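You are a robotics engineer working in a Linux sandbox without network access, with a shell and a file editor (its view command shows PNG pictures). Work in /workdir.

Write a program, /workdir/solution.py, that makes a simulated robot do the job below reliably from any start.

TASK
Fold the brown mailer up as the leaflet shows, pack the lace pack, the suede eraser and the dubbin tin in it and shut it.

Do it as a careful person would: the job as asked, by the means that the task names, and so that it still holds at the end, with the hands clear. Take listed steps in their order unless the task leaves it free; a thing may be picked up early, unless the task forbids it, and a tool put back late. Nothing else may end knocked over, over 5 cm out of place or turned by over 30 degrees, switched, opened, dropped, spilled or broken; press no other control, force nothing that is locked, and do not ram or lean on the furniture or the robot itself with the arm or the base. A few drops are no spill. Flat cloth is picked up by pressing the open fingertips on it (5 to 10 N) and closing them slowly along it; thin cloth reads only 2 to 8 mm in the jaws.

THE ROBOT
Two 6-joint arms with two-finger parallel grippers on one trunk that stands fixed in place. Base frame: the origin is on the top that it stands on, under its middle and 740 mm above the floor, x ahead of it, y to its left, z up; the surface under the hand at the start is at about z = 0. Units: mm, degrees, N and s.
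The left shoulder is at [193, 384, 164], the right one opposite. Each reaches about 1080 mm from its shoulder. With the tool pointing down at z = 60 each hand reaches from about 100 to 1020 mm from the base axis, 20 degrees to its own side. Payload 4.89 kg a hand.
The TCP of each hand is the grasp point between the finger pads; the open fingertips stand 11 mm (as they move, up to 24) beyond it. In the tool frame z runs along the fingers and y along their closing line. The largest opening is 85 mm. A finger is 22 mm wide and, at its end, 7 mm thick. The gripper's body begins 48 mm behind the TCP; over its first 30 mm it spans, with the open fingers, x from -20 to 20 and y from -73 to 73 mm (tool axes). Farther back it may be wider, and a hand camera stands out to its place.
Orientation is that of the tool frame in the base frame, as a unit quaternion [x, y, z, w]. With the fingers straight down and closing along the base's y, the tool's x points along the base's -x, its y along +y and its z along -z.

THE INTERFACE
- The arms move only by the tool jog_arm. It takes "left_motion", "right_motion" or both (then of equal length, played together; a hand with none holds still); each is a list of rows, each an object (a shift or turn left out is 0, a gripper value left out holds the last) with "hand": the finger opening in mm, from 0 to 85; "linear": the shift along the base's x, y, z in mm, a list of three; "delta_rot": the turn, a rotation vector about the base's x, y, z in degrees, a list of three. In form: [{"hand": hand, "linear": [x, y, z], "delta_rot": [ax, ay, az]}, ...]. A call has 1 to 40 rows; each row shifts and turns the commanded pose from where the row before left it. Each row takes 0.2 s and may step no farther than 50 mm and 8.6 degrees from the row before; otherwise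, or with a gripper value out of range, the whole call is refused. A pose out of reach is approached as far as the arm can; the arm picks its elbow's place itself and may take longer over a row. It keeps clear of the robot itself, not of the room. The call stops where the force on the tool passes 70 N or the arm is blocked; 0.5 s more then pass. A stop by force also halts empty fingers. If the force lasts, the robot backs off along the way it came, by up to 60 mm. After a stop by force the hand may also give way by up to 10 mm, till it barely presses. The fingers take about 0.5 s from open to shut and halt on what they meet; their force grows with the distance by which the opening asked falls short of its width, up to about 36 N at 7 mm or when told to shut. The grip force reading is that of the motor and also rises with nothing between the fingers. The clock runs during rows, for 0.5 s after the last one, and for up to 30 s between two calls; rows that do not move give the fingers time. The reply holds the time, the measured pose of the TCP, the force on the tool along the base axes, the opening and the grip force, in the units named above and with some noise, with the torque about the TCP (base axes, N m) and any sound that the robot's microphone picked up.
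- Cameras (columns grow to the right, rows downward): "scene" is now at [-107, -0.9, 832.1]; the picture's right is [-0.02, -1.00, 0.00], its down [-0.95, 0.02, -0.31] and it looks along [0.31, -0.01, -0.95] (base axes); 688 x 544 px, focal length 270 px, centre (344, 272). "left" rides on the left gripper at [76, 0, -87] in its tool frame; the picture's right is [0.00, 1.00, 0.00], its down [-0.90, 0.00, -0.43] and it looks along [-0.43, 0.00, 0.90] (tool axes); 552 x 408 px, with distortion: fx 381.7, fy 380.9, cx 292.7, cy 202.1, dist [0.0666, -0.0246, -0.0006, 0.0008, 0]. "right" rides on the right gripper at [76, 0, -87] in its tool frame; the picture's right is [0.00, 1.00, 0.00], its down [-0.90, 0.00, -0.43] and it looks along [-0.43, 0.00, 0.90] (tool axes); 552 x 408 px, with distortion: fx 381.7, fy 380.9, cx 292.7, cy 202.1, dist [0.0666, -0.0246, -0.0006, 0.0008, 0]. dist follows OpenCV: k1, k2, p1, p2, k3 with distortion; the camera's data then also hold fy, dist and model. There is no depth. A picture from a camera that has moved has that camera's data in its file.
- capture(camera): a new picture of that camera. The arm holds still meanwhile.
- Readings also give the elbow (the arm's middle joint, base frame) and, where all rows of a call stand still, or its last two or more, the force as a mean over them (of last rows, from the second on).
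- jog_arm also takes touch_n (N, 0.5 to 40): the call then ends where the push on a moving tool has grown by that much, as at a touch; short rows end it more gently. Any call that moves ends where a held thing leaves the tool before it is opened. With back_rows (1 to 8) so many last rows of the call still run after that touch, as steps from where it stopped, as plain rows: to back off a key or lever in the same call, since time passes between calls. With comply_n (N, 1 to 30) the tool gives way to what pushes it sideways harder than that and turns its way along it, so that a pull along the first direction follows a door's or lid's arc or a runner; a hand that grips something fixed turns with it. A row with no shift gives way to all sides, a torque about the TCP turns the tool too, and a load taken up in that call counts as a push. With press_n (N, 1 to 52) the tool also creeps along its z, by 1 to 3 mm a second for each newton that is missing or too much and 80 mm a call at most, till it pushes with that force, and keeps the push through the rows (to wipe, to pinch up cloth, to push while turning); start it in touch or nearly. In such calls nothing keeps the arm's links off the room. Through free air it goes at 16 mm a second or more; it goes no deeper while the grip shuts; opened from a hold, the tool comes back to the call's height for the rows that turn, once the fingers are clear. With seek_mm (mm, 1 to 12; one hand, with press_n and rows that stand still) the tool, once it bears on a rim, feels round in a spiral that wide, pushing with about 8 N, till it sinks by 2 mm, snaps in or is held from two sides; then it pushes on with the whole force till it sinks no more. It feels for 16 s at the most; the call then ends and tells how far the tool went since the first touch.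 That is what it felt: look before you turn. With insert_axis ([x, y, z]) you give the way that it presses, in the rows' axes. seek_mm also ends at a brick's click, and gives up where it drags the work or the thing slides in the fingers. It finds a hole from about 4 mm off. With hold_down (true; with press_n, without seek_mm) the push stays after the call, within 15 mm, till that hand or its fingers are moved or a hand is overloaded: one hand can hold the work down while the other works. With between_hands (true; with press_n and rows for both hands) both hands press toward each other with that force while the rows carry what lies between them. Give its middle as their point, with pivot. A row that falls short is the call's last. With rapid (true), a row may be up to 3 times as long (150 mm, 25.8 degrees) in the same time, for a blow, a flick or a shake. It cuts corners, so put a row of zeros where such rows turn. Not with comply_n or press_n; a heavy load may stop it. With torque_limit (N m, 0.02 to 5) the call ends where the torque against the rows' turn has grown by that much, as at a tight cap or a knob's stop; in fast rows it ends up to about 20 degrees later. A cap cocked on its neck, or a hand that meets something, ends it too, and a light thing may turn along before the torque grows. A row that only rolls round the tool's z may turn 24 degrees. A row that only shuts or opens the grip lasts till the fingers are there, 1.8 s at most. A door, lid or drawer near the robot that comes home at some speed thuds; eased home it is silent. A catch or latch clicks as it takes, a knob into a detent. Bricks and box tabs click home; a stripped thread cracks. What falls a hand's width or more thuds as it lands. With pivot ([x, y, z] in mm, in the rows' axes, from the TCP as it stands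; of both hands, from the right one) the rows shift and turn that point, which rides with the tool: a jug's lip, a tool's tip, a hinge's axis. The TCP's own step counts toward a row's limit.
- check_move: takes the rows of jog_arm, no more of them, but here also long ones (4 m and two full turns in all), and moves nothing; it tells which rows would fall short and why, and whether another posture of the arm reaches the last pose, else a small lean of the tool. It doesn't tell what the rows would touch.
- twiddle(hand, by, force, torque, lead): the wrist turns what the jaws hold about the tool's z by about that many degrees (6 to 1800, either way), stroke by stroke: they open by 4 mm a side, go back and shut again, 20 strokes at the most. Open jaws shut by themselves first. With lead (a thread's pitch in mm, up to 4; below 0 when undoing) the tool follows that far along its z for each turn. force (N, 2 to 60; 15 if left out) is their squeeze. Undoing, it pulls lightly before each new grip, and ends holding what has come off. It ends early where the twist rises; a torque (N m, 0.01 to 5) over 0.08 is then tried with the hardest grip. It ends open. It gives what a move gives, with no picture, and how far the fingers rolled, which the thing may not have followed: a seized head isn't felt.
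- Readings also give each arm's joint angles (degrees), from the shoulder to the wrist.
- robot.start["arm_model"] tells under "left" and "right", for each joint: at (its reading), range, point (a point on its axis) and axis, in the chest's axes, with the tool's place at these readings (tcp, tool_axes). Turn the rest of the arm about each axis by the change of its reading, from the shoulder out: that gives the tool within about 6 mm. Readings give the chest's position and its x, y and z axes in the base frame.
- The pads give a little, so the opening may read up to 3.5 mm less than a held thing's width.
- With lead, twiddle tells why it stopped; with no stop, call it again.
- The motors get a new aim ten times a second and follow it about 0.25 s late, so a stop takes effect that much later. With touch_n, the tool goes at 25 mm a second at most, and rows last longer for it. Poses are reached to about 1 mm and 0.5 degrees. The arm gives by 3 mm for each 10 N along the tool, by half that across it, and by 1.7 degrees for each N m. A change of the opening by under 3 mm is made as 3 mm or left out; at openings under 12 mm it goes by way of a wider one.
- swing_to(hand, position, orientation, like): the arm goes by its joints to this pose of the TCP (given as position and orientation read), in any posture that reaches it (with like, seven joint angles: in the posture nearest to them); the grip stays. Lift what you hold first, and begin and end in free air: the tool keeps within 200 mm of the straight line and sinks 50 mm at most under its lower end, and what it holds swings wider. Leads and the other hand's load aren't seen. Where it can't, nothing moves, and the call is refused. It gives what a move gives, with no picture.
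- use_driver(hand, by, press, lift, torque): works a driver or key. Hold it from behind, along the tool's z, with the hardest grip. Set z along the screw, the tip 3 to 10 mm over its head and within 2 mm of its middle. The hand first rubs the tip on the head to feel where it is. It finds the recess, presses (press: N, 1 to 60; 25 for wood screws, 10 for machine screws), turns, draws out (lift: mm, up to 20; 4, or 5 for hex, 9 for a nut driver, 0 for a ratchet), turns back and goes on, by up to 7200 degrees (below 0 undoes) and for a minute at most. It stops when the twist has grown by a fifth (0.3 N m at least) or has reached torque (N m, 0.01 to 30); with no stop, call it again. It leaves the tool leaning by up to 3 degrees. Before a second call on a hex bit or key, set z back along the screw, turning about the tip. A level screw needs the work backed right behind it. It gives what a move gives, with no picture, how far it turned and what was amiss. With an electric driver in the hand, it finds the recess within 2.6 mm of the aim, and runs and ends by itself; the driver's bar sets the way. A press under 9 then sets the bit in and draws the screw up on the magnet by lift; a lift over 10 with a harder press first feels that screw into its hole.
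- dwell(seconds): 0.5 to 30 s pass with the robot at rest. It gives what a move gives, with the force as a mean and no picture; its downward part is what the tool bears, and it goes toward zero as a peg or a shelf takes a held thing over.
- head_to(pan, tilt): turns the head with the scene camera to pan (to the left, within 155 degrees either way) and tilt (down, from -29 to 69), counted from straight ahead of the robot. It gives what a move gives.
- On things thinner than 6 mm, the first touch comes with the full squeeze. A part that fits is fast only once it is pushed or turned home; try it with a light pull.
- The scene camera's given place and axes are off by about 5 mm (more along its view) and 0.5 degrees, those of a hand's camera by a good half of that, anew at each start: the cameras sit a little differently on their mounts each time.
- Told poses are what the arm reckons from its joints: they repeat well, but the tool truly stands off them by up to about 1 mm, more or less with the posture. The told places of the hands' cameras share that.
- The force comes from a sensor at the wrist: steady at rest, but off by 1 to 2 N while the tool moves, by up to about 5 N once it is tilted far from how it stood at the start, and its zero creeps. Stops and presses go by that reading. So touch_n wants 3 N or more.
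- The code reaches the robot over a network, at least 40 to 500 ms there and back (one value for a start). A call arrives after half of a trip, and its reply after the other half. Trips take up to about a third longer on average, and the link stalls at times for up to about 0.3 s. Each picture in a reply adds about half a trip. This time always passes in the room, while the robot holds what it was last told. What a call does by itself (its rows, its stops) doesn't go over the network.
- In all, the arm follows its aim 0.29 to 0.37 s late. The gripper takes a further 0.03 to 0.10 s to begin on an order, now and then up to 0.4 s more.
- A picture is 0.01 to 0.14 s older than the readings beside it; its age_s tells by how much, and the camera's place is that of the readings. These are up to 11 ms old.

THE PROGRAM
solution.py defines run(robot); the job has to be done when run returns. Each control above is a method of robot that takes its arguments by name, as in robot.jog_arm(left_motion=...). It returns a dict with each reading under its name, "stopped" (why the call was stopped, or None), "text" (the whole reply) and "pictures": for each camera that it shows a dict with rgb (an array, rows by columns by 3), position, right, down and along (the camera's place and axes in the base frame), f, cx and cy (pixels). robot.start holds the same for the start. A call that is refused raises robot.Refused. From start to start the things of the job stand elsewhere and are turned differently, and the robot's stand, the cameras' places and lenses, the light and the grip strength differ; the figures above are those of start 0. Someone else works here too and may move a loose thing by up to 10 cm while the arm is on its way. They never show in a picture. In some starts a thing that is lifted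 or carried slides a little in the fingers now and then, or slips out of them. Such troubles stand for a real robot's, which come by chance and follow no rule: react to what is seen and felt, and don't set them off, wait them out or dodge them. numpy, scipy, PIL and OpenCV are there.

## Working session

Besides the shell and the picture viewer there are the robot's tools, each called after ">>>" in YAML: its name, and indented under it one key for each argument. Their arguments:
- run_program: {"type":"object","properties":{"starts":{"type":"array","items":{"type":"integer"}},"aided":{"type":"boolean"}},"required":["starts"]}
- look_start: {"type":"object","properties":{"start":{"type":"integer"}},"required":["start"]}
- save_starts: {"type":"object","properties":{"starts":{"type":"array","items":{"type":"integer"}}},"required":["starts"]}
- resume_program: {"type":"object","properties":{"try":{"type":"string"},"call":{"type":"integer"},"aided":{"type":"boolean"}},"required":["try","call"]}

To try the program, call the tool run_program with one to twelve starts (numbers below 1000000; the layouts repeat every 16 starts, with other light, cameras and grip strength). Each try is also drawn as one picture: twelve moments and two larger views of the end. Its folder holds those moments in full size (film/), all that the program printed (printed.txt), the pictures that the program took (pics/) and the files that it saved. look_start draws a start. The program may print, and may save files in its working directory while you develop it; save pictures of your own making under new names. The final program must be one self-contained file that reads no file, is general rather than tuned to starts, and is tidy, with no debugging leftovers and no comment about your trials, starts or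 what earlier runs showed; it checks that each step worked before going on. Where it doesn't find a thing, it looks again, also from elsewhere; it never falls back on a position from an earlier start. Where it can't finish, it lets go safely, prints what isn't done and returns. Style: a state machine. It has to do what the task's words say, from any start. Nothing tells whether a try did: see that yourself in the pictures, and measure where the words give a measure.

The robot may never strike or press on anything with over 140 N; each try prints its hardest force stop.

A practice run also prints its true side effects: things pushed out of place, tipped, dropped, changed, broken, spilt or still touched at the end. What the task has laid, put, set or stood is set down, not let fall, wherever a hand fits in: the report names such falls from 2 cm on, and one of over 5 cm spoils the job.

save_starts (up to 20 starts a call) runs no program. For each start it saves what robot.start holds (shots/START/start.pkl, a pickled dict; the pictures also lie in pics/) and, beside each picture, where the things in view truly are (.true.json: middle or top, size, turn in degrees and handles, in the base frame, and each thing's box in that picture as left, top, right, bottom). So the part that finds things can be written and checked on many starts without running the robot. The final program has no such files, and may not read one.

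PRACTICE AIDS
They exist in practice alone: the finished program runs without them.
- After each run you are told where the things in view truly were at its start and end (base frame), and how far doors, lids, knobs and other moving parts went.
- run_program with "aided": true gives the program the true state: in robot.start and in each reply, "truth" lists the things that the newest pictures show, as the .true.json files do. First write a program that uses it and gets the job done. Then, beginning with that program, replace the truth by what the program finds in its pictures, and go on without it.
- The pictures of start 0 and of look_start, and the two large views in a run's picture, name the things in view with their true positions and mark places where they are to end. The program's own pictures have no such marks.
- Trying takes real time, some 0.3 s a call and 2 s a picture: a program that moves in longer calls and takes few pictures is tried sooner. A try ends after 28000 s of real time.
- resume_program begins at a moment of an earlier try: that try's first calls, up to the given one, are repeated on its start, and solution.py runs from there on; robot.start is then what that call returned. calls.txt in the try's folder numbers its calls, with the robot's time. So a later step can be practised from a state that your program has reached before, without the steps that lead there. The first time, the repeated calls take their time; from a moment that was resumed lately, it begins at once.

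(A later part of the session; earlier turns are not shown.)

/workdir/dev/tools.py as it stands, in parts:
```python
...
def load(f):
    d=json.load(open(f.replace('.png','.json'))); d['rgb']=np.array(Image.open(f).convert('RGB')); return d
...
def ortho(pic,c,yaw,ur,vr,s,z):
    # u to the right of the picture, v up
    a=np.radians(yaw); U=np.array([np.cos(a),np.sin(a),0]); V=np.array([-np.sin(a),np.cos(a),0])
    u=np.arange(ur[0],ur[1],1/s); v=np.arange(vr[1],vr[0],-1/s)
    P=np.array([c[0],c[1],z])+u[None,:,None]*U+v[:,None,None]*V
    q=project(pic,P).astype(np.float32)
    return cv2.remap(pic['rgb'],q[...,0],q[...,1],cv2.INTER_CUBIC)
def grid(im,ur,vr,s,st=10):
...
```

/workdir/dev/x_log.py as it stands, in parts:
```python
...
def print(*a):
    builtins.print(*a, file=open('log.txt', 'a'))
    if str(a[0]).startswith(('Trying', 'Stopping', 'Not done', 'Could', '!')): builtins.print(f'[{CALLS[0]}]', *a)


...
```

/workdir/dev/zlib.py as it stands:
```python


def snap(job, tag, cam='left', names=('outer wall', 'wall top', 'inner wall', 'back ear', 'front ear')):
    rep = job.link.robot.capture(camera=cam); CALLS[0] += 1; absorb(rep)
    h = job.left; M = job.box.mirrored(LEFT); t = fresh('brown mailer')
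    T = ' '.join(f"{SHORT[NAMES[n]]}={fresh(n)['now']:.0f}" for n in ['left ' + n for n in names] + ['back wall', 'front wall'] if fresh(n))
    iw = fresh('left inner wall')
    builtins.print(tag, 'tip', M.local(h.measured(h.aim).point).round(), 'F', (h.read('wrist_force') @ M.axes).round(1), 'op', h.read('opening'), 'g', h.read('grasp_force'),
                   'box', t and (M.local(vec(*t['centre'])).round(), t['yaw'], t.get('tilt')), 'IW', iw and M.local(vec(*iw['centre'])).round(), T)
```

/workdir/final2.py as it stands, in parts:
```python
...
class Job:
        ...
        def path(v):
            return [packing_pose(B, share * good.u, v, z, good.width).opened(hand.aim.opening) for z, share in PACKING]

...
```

View /workdir/tmp/leaf237.png

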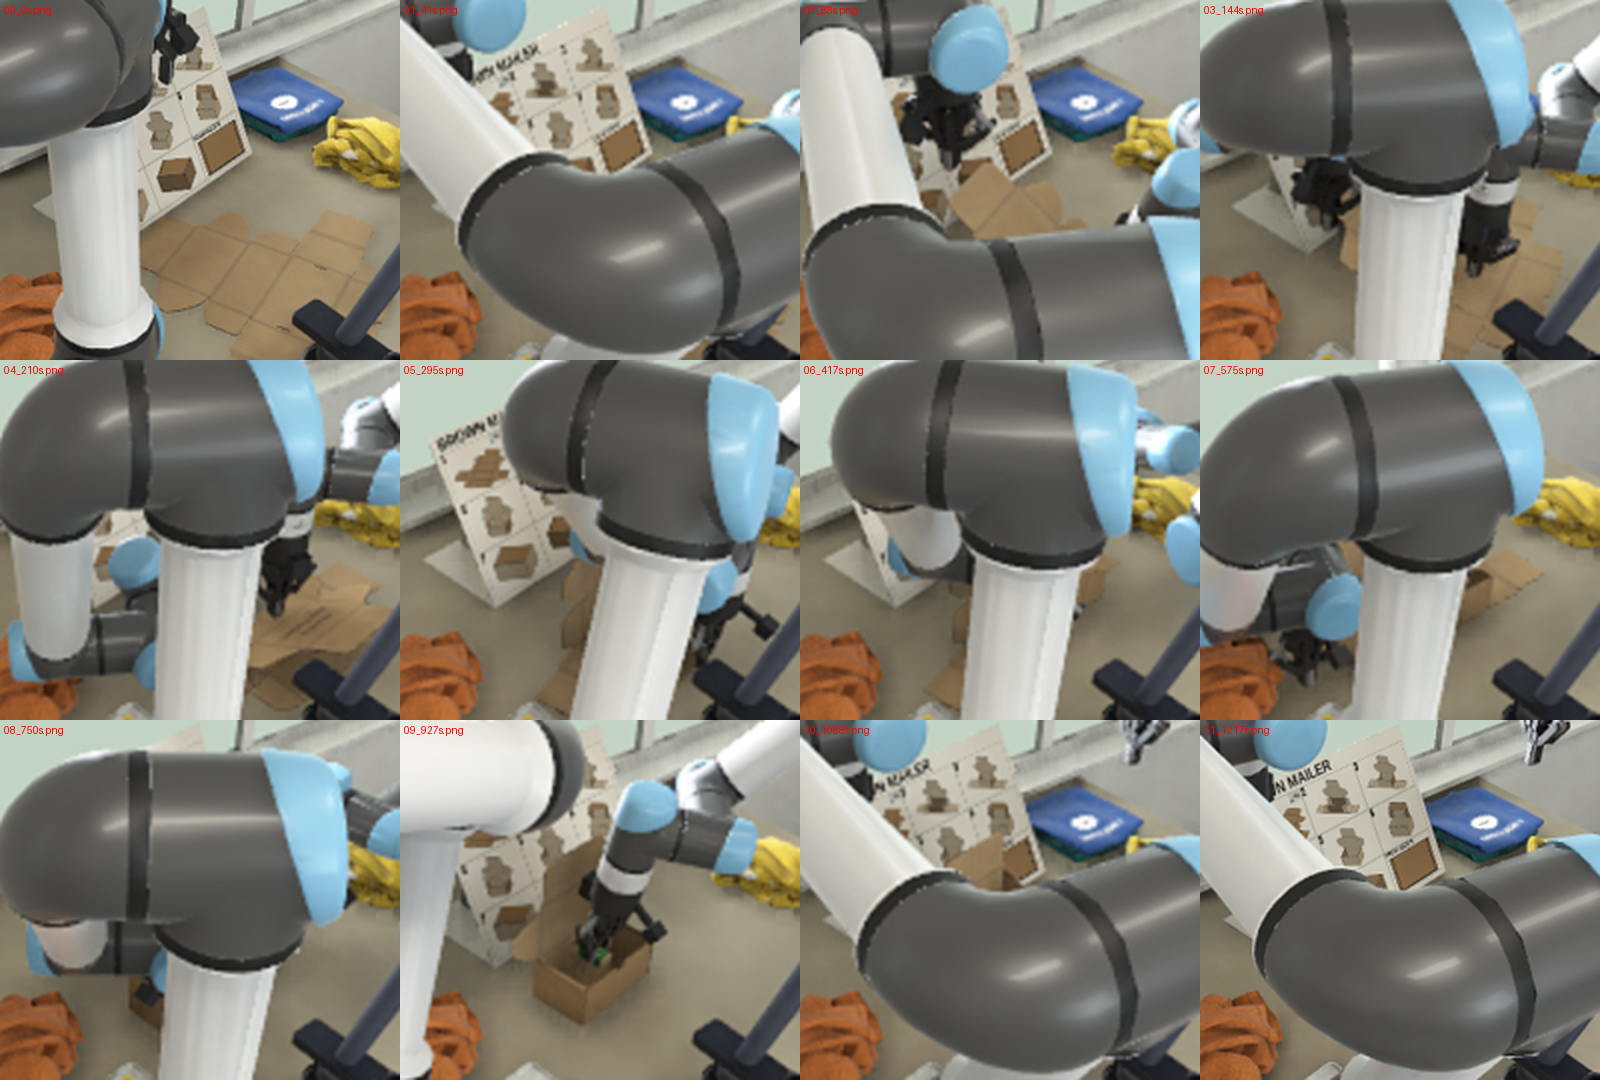

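```bash
cd /workdir; ls dev; ls shots | tr '\n' ' '
```

```text
base.py
chk.py
d_rig.py
e1.py
e10.py
e11.py
e12.py
e13.py
e14.py
e15.py
e16.py
e17.py
e2.py
e3.py
e4.py
e5.py
e6.py
e7.py
e8.py
e9.py
ed.py
ends.py
eye189.py
eye214.py
eye221.py
eye240.py
eyeof.py
geo.py
kin.py
lay.py
m1_core.py
m2_paths.py
m3_steps.py
mont.py
p1.py
p2.py
p3.py
p4.py
p5.py
p6.py
p7.py
p8.py
packed.py
replay.py
show.py
t1.py
t10.py
t11.py
t12.py
t13.py
t14.py
t15.py
t16.py
t17.py
t18.py
t19.py
t2.py
t20.py
t21.py
t22.py
t23.py
t24.py
t3.py
t30.py
t31.py
t32.py
t33.py
t4.py
t5.py
t6.py
t7.py
t8.py
t9.py
tools.py
v0.py
v1.py
v2.py
v3.py
v4.py
v5.py
v6.py
v7.py
vlib.py
x_lift.py
x_lift2.py
x_lift3.py
x_log.py
x_resume.py
x_sab.py
x_truth.py
y1.py
y2.py
y3.py
y4.py
z1.py
z2.py
zlib.py
0 1 10 11 12 13 14 15 2 3 4 5 6 7 8 9 
```

```bash
cd /workdir && grep -n capture runs/078_start237/calls.txt | head -16; python3 - <<'E'
from PIL import Image, ImageDraw
import json
ns=['019','053','066','084','114','125','154','177']
W=Image.new('RGB',(4*414,2*306))
for i,n in enumerate(ns):
    im=Image.open(f'runs/078_start237/pics/{n}_right.png').resize((414,306),Image.LANCZOS)
    ImageDraw.Draw(im).text((4,4),n,fill='red')
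    W.paste(im,((i%4)*414,(i//4)*306))
    print(n,json.load(open(f'runs/078_start237/pics/{n}_right.json')))
W.save('tmp/a.png')
E
cat dev/tools.py | head -60
```

```text
2:2 2.5 s capture
4:4 7.4 s capture
6:6 13.7 s capture
8:8 18.3 s capture
15:15 30.9 s capture
39:39 99.3 s capture
48:48 126.1 s capture
62:62 167.9 s capture
86:86 234.6 s capture
96:96 259.9 s capture
120:120 328.5 s capture
141:141 384.6 s capture
166:166 458.5 s capture
188:188 525.7 s capture
199:199 558.4 s capture
228:228 637.7 s capture
019 {'position': [189.4, -110.7, 440.7], 'right': [-0.3436, 0.9379, 0.0471], 'down': [0.9383, 0.3449, -0.0257], 'along': [-0.0404, 0.0353, -0.9986], 'f': 381.7, 'cx': 292.7, 'cy': 202.1, 'fy': 380.9, 'dist': [0.0666, -0.0246, -0.0006, 0.0008, 0], 'model': 'radial', 'age_s': 0.023}
053 {'position': [189.3, -111.2, 440.1], 'right': [-0.3446, 0.9374, 0.0507], 'down': [0.9374, 0.3466, -0.0346], 'along': [-0.0501, 0.0356, -0.9982], 'f': 381.7, 'cx': 292.7, 'cy': 202.1, 'fy': 380.9, 'dist': [0.0666, -0.0246, -0.0006, 0.0008, 0], 'model': 'radial', 'age_s': 0.039}
066 {'position': [191.1, -122.2, 441.3], 'right': [-0.3249, 0.9458, 0.0], 'down': [0.9411, 0.3232, 0.1], 'along': [0.0946, 0.0325, -0.995], 'f': 381.7, 'cx': 292.7, 'cy': 202.1, 'fy': 380.9, 'dist': [0.0666, -0.0246, -0.0006, 0.0008, 0], 'model': 'radial', 'age_s': 0.023}
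084 {'position': [189.7, -107.8, 440.0], 'right': [-0.0872, 0.9962, -0.0039], 'down': [0.9915, 0.0872, 0.0964], 'along': [0.0964, 0.0046, -0.9954], 'f': 381.7, 'cx': 292.7, 'cy': 202.1, 'fy': 380.9, 'dist': [0.0666, -0.0246, -0.0006, 0.0008, 0], 'model': 'radial', 'age_s': 0.051}
114 {'position': [190.4, -112.2, 440.0], 'right': [-0.0855, 0.9964, -0.0041], 'down': [0.9903, 0.0854, 0.1096], 'along': [0.1095, 0.0053, -0.994], 'f': 381.7, 'cx': 292.7, 'cy': 202.1, 'fy': 380.9, 'dist': [0.0666, -0.0246, -0.0006, 0.0008, 0], 'model': 'radial', 'age_s': 0.049}
125 {'position': [258.5, -86.3, 440.6], 'right': [-0.305, 0.9523, 0.0025], 'down': [0.9474, 0.3032, 0.1029], 'along': [0.0973, 0.0337, -0.9947], 'f': 381.7, 'cx': 292.7, 'cy': 202.1, 'fy': 380.9, 'dist': [0.0666, -0.0246, -0.0006, 0.0008, 0], 'model': 'radial', 'age_s': 0.051}
154 {'position': [256.0, -86.8, 440.1], 'right': [-0.3084, 0.9512, 0.0041], 'down': [0.9463, 0.3063, 0.1032], 'along': [0.0969, 0.0357, -0.9947], 'f': 381.7, 'cx': 292.7, 'cy': 202.1, 'fy': 380.9, 'dist': [0.0666, -0.0246, -0.0006, 0.0008, 0], 'model': 'radial', 'age_s': 0.053}
177 {'position': [259.0, -86.5, 441.4], 'right': [-0.2869, 0.958, 0.0008], 'down': [0.9528, 0.2853, 0.1031], 'along': [0.0986, 0.0304, -0.9947], 'f': 381.7, 'cx': 292.7, 'cy': 202.1, 'fy': 380.9, 'dist': [0.0666, -0.0246, -0.0006, 0.0008, 0], 'model': 'radial', 'age_s': 0.03}
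import numpy as np, cv2, json, glob
from PIL import Image
def load(f):
    d=json.load(open(f.replace('.png','.json'))); d['rgb']=np.array(Image.open(f).convert('RGB')); return d
def project(pic,P):
    d=np.asarray(P,float)-np.asarray(pic['position'])
    z=d@np.asarray(pic['along']); x=d@np.asarray(pic['right'])/z; y=d@np.asarray(pic['down'])/z
    if pic.get('dist') is not None:
        k1,k2,p1,p2,k3=pic['dist']; r=x*x+y*y; r=np.minimum(r,1.6); g=1+r*(k1+r*(k2+r*k3))
        x,y=x*g+2*p1*x*y+p2*(r+2*x*x), y*g+p1*(r+2*y*y)+2*p2*x*y
    return np.stack([pic['cx']+pic['f']*x, pic['cy']+pic.get('fy',pic['f'])*y],-1)
def ortho(pic,c,yaw,ur,vr,s,z):
    # u to the right of the picture, v up
    a=np.radians(yaw); U=np.array([np.cos(a),np.sin(a),0]); V=np.array([-np.sin(a),np.cos(a),0])
    u=np.arange(ur[0],ur[1],1/s); v=np.arange(vr[1],vr[0],-1/s)
    P=np.array([c[0],c[1],z])+u[None,:,None]*U+v[:,None,None]*V
    q=project(pic,P).astype(np.float32)
    return cv2.remap(pic['rgb'],q[...,0],q[...,1],cv2.INTER_CUBIC)
def grid(im,ur,vr,s,st=10):
    im=im.copy(); o=im.copy()
    for u in range(int(np.ceil(ur[0]/st))*st,int(ur[1]),st):
        x=int(round((u-ur[0])*s)); cv2.line(o,(x,0),(x,im.shape[0]),(0,0,255) if u%50 else (255,0,0),1)
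    for v in range(int(np.ceil(vr[0]/st))*st,int(vr[1]),st):
        y=int(round((vr[1]-v)*s)); cv2.line(o,(0,y),(im.shape[1],y),(0,0,255) if v%50 else (255,0,0),1)
    im=cv2.addWeighted(im,.8,o,.2,0)
    for u in range(int(np.ceil(ur[0]/50))*50,int(ur[1]),50): cv2.putText(im,str(u),(int((u-ur[0])*s),12),0,.45,(255,0,0))
    for v in range(int(np.ceil(vr[0]/50))*50,int(vr[1]),50): cv2.putText(im,str(v),(0,int((vr[1]-v)*s)),0,.45,(255,0,0))
    return im
```

View /workdir/tmp/a.png

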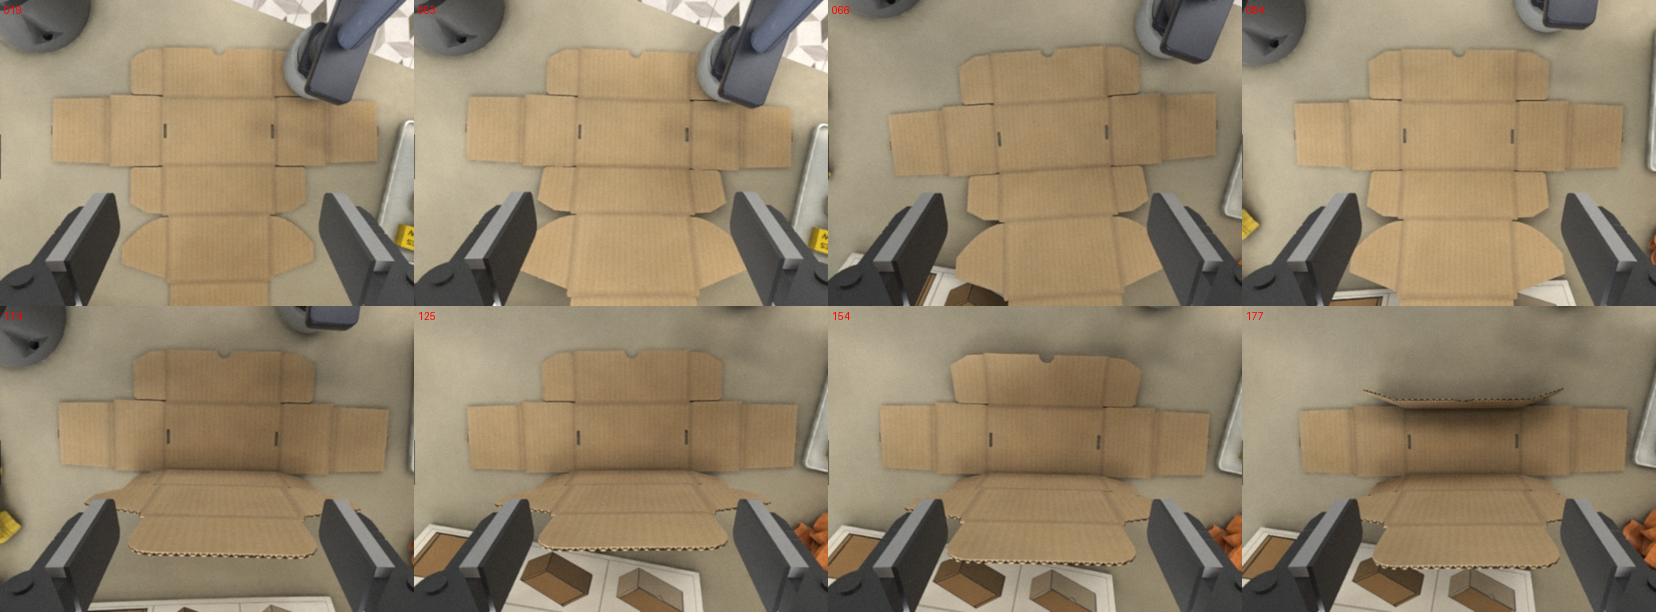

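```bash
cd /workdir && python3 - <<'E'
import sys; sys.path.insert(0,'dev')
from tools import *
out=[]
for n in ['066','084','114','125']:
    p=load(f'runs/078_start237/pics/{n}_right.png')
    im=ortho(p,(0,0),-90,(-100,330),(380,540),1.8,3)
    im=grid(im,(-100,330),(380,540),1.8)
    cv2.putText(im,n,(40,30),0,.7,(255,0,0),2)
    out.append(im)
Image.fromarray(np.vstack([np.hstack(out[:2]),np.hstack(out[2:])])).save('tmp/a.png')
E
cat shots/13/pics/*scene.true.json | python3 -c "
import json,sys
d=json.load(sys.stdin)
for t in (d if isinstance(d,list) else d.get('things',d)):
    if 'leaflet' in str(t) or 'floor' in str(t): print(t)
"; cat dev/geo.py | head -90
```

```text
{'name': 'mailer leaflet', 'centre': [546.0, -118.0, 133.0], 'size': [420.0, 193.0, 265.0], 'yaw': -82.0, 'tilt': 0, 'foot_top_z': [0.0, 265.0], 'box': [405, 187, 604, 379]}
import numpy as np
from scipy.spatial.transform import Rotation as Rot
import kin
A=lambda *v: np.array(v,float)
EAR=[(0,3),(43,3),(47,7),(47,61),(24,74.5),(0,74.5)]
WING=[(0,3),(20,7),(37,16),(52,29),(65.5,45),(65.5,70),(0,96)]
FLAP=[(0,-72.5),(46,-72.5),(58,-69),(65.5,-61),(68.5,-50),(68.5,50),(65.5,61),(58,69),(46,72.5),(0,72.5)]
def rect(l,w,w2=None): w2=w2 or w; return [(0,-w),(l,-w2),(l,w2),(0,w)]
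def panels(a):
    """name -> (origin, e1 (away from hinge), e2 (along hinge), n (inner face), polygon)"""
    g=lambda k: np.radians(a.get(k,0.)); P={}
    def add(name,o,d,e,n,poly):
        t=g(name); d,n=np.cos(t)*d+np.sin(t)*n,np.cos(t)*n-np.sin(t)*d
        P[name]=(o,d,e,n,np.array(poly,float)); return o,d,e,n
    U,V,Z=np.eye(3); c=1.6*Z
    add('floor',c-88*U,U,V,Z,rect(176,51.5))
    for w,s in (('B',1),('F',-1)):
        o,d,e,n=add(w,c+s*51.5*V,s*V,U,Z,rect(75.5,85))
        for q,t in (('L',-1),('R',1)): add(q+w+'E',o+t*85*U,t*U,d,n,EAR)
        if w=='B':
            o,d,e,n=add('lid',o+75.5*d,d,U,n,rect(99.5,77.5))
            for q,t in (('L',-1),('R',1)): add(q+'W',o+t*77.5*U,t*U,d,n,WING)
            add('flap',o+99.5*d,d,U,n,FLAP)
    for q,t in (('L',-1),('R',1)):
        o,d,e,n=add(q+'O',c+t*88*U,t*U,V,Z,rect(76,53.5))
        o,d,e,n=add(q+'T',o+76*d,d,V,n,rect(6.5,49))
        add(q+'I',o+6.5*d,d,V,n,rect(74,49,46.5))
    return P
def pdist(pan,X):
    o,d,e,n,poly=pan; r=X-o; q=np.stack([r@d,r@e],-1); h=np.abs(r@n)
    a=poly; b=np.roll(poly,-1,0); ab=b-a
    w=q[:,None]-a[None]; t=np.clip((w*ab).sum(-1)/(ab*ab).sum(-1),0,1)
    D=np.linalg.norm(w-t[...,None]*ab,axis=-1).min(1)
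    cr=ab[None,:,0]*w[...,1]-ab[None,:,1]*w[...,0]
    D[(cr>=0).all(1)|(cr<=0).all(1)]=0
    return np.where(D>0,np.hypot(D,np.maximum(h-1.6,0)),h-1.6)
def boxpts(x,y,z,st=6):
    ax=[np.linspace(a,b,max(2,int(np.ceil(abs(b-a)/st))+1)) for a,b in (x,y,z)]
    G=np.stack(np.meshgrid(*ax,indexing='ij'),-1); m=np.ones(G.shape[:3],bool); m[1:-1,1:-1,1:-1]=0
    return G[m]
_c={}
def grip(g):
    g=round(g)
    if g in _c: return _c[g]
    w=g/2; tz=kin.tipz(g); parts={}
    f=[];k=[]
    ky=np.interp(g,[0,40,85],[63,72,75]); kz=np.interp(g,[0,40,85],[-62,-70,-80])
    for s in (1,-1):
        f+=[boxpts((-11,11),(s*w,s*(w+7)),(tz-37,tz),4),boxpts((-9,9),(s*(w+7),s*(w+12.5)),(tz-37,tz-7),5)]
        for t in np.linspace(0,1,7):
            y=(1-t)*(w+25)+t*ky; z=(1-t)*(tz-42)+t*kz
            k.append(boxpts((-17,17),(s*(y-20),s*y),(z-4,z+2),9))
        k.append(boxpts((-19.5,19.5),(s*w,s*(w+20)),(tz-50,tz-38),7))
    parts['fin']=np.vstack(f); parts['link']=np.vstack(k)
    parts['palm']=boxpts((-20,20),(-45,45),(-100,-48),10)
    t=np.radians(np.arange(0,360,15))
    parts['body']=np.vstack([np.stack([r*np.cos(t),r*np.sin(t),z+0*t],-1) for z,r in [(-80,30),(-90,36)]+[(z,39) for z in range(-100,-285,-12)]])
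    parts['cam']=np.vstack([boxpts((72,100),(-22,22),(-115,-80),8),boxpts((38,80),(-12,12),(-125,-108),10)])
    parts['lamp']=boxpts((-56,-38),(-16,16),(-120,-82),7)
    names=np.concatenate([[n]*len(p) for n,p in parts.items()])
    _c[g]=(np.vstack(list(parts.values())),names); return _c[g]
def clear(p,R,g,ang,skip=(),tipskip=(),tipr=14):
    """min clearance of the gripper (pose in the box frame) to each panel"""
    X0,names=grip(g); X=p+X0@R.T; out=[]; tz=kin.tipz(g)
    for n,pan in panels(ang).items():
        if n in skip: continue
        D=pdist(pan,X)
        if n in tipskip: D=np.where(X0[:,2]>tz-tipr,99,D)
        i=D.argmin(); out.append((round(float(D[i]),1),n,str(names[i])))
    m=names!='fin'; i=X[m,2].argmin(); out.append((round(float(X[m,2][i]),1),'table',str(names[m][i])))
    return sorted(out)
def leaflet(c,yaw):
    a=np.radians(yaw); U=A(np.cos(a),np.sin(a),0); V=A(-np.sin(a),np.cos(a),0); t=np.radians(54)
    d=np.cos(t)*V+np.sin(t)*A(0,0,1); L=265/np.sin(t)
    return (A(c[0],c[1],133)-d*L/2,d,U,np.cross(U,d),np.array(rect(L,210),float))
LAY=[((152,-126),-92,(542,-4),-85),((160,-94),-93,(609,-25),-91),((153,-85),-69,(582,-55),-81),((162,-84),-58,(558,-74),-95),((137,-126),-79,(600,-42),-95),((149,-125),-92,(586,-92),-86),((167,-70),-126,(570,-106),-105),((109,-130),-95,(600,-126),-92),((174,-50),-82,(603,-7),-97),((150,-106),-107,(566,18),-85),((101,-147),-99,(597,-6),-84),((130,-126),-83,(532,-146),-90),((170,-10),-122,(597,-64),-84),((145,-105),-70,(546,-118),-82),((147,-128),-128,(569,-101),-93),((165,-76),-104,(562,-31),-86)]
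LEAF=[leaflet(l[2],l[3]) for l in LAY]
def armcheck(hand,p,R,g=0,leaves=LEAF):
    r=kin.arm(hand,p,R,g)
    if r is None: return None
    q,caps=r
    X=np.vstack([p+grip(g)[0][::3]@R.T]); lf=min(pdist(l,X).min() for l in leaves)
    for k,a,b,rad in caps:
        if k in('w1','w2','w3','fa'):
            Y=a+np.linspace(0,1,6)[:,None]*(b-a); lf=min(lf,min(pdist(l,Y).min() for l in leaves)-rad)
    low=min(min(a[2],b[2])-rad for k,a,b,rad in caps if k in('w1','w2','w3','fa'))
    return dict(q=q.round(),self=kin.selfclear(caps),post=kin.pairs([c for c in caps if c[0] not in('sh','base')],kin.POST),leaf=round(float(lf)),low=round(low),caps=caps)
if __name__=='__main__':
    for k,l in enumerate(LEAF):
        print(k,(l[0]+210*l[2]).round(),(l[0]-210*l[2]).round())Traceback (most recent call last):
  File "<stdin>", line 5, in <module>
  File "/workdir/dev/tools.py", line 4, in load
    d=json.load(open(f.replace('.png','.json'))); d['rgb']=np.array(Image.open(f).convert('RGB')); return d
                                                                    ~~~~~~~~~~^^^
    im = _open_core(fp, filename, prefix, formats)
    im = factory(fp, filename)
    self._open()
    ~~~~~~~~~~^^
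    self.png.crc(cid, s)
    ~~~~~~~~~~~~^^^^^^^^
    crc1 = _crc32(data, _crc32(cid))
                        ~~~~~~^^^^^
    return zlib.crc32(data, seed) & 0xFFFFFFFF
           ^^^^^^^^^^
AttributeError: module 'zlib' has no attribute 'crc32'
```

View /workdir/tmp/a.png

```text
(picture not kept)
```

```bash
cd /workdir && python3 - <<'E'
import zlib, sys; sys.path.append('dev')
from tools import *
out=[]
for n in ['066','084','114','125']:
    p=load(f'runs/078_start237/pics/{n}_right.png')
    im=ortho(p,(0,0),-90,(-100,330),(380,540),1.8,3)
    im=grid(im,(-100,330),(380,540),1.8)
    cv2.putText(im,n,(40,30),0,.7,(255,0,0),2)
    out.append(im)
Image.fromarray(np.vstack([np.hstack(out[:2]),np.hstack(out[2:])])).save('tmp/b.png')
E
```

```text
(no output)
```

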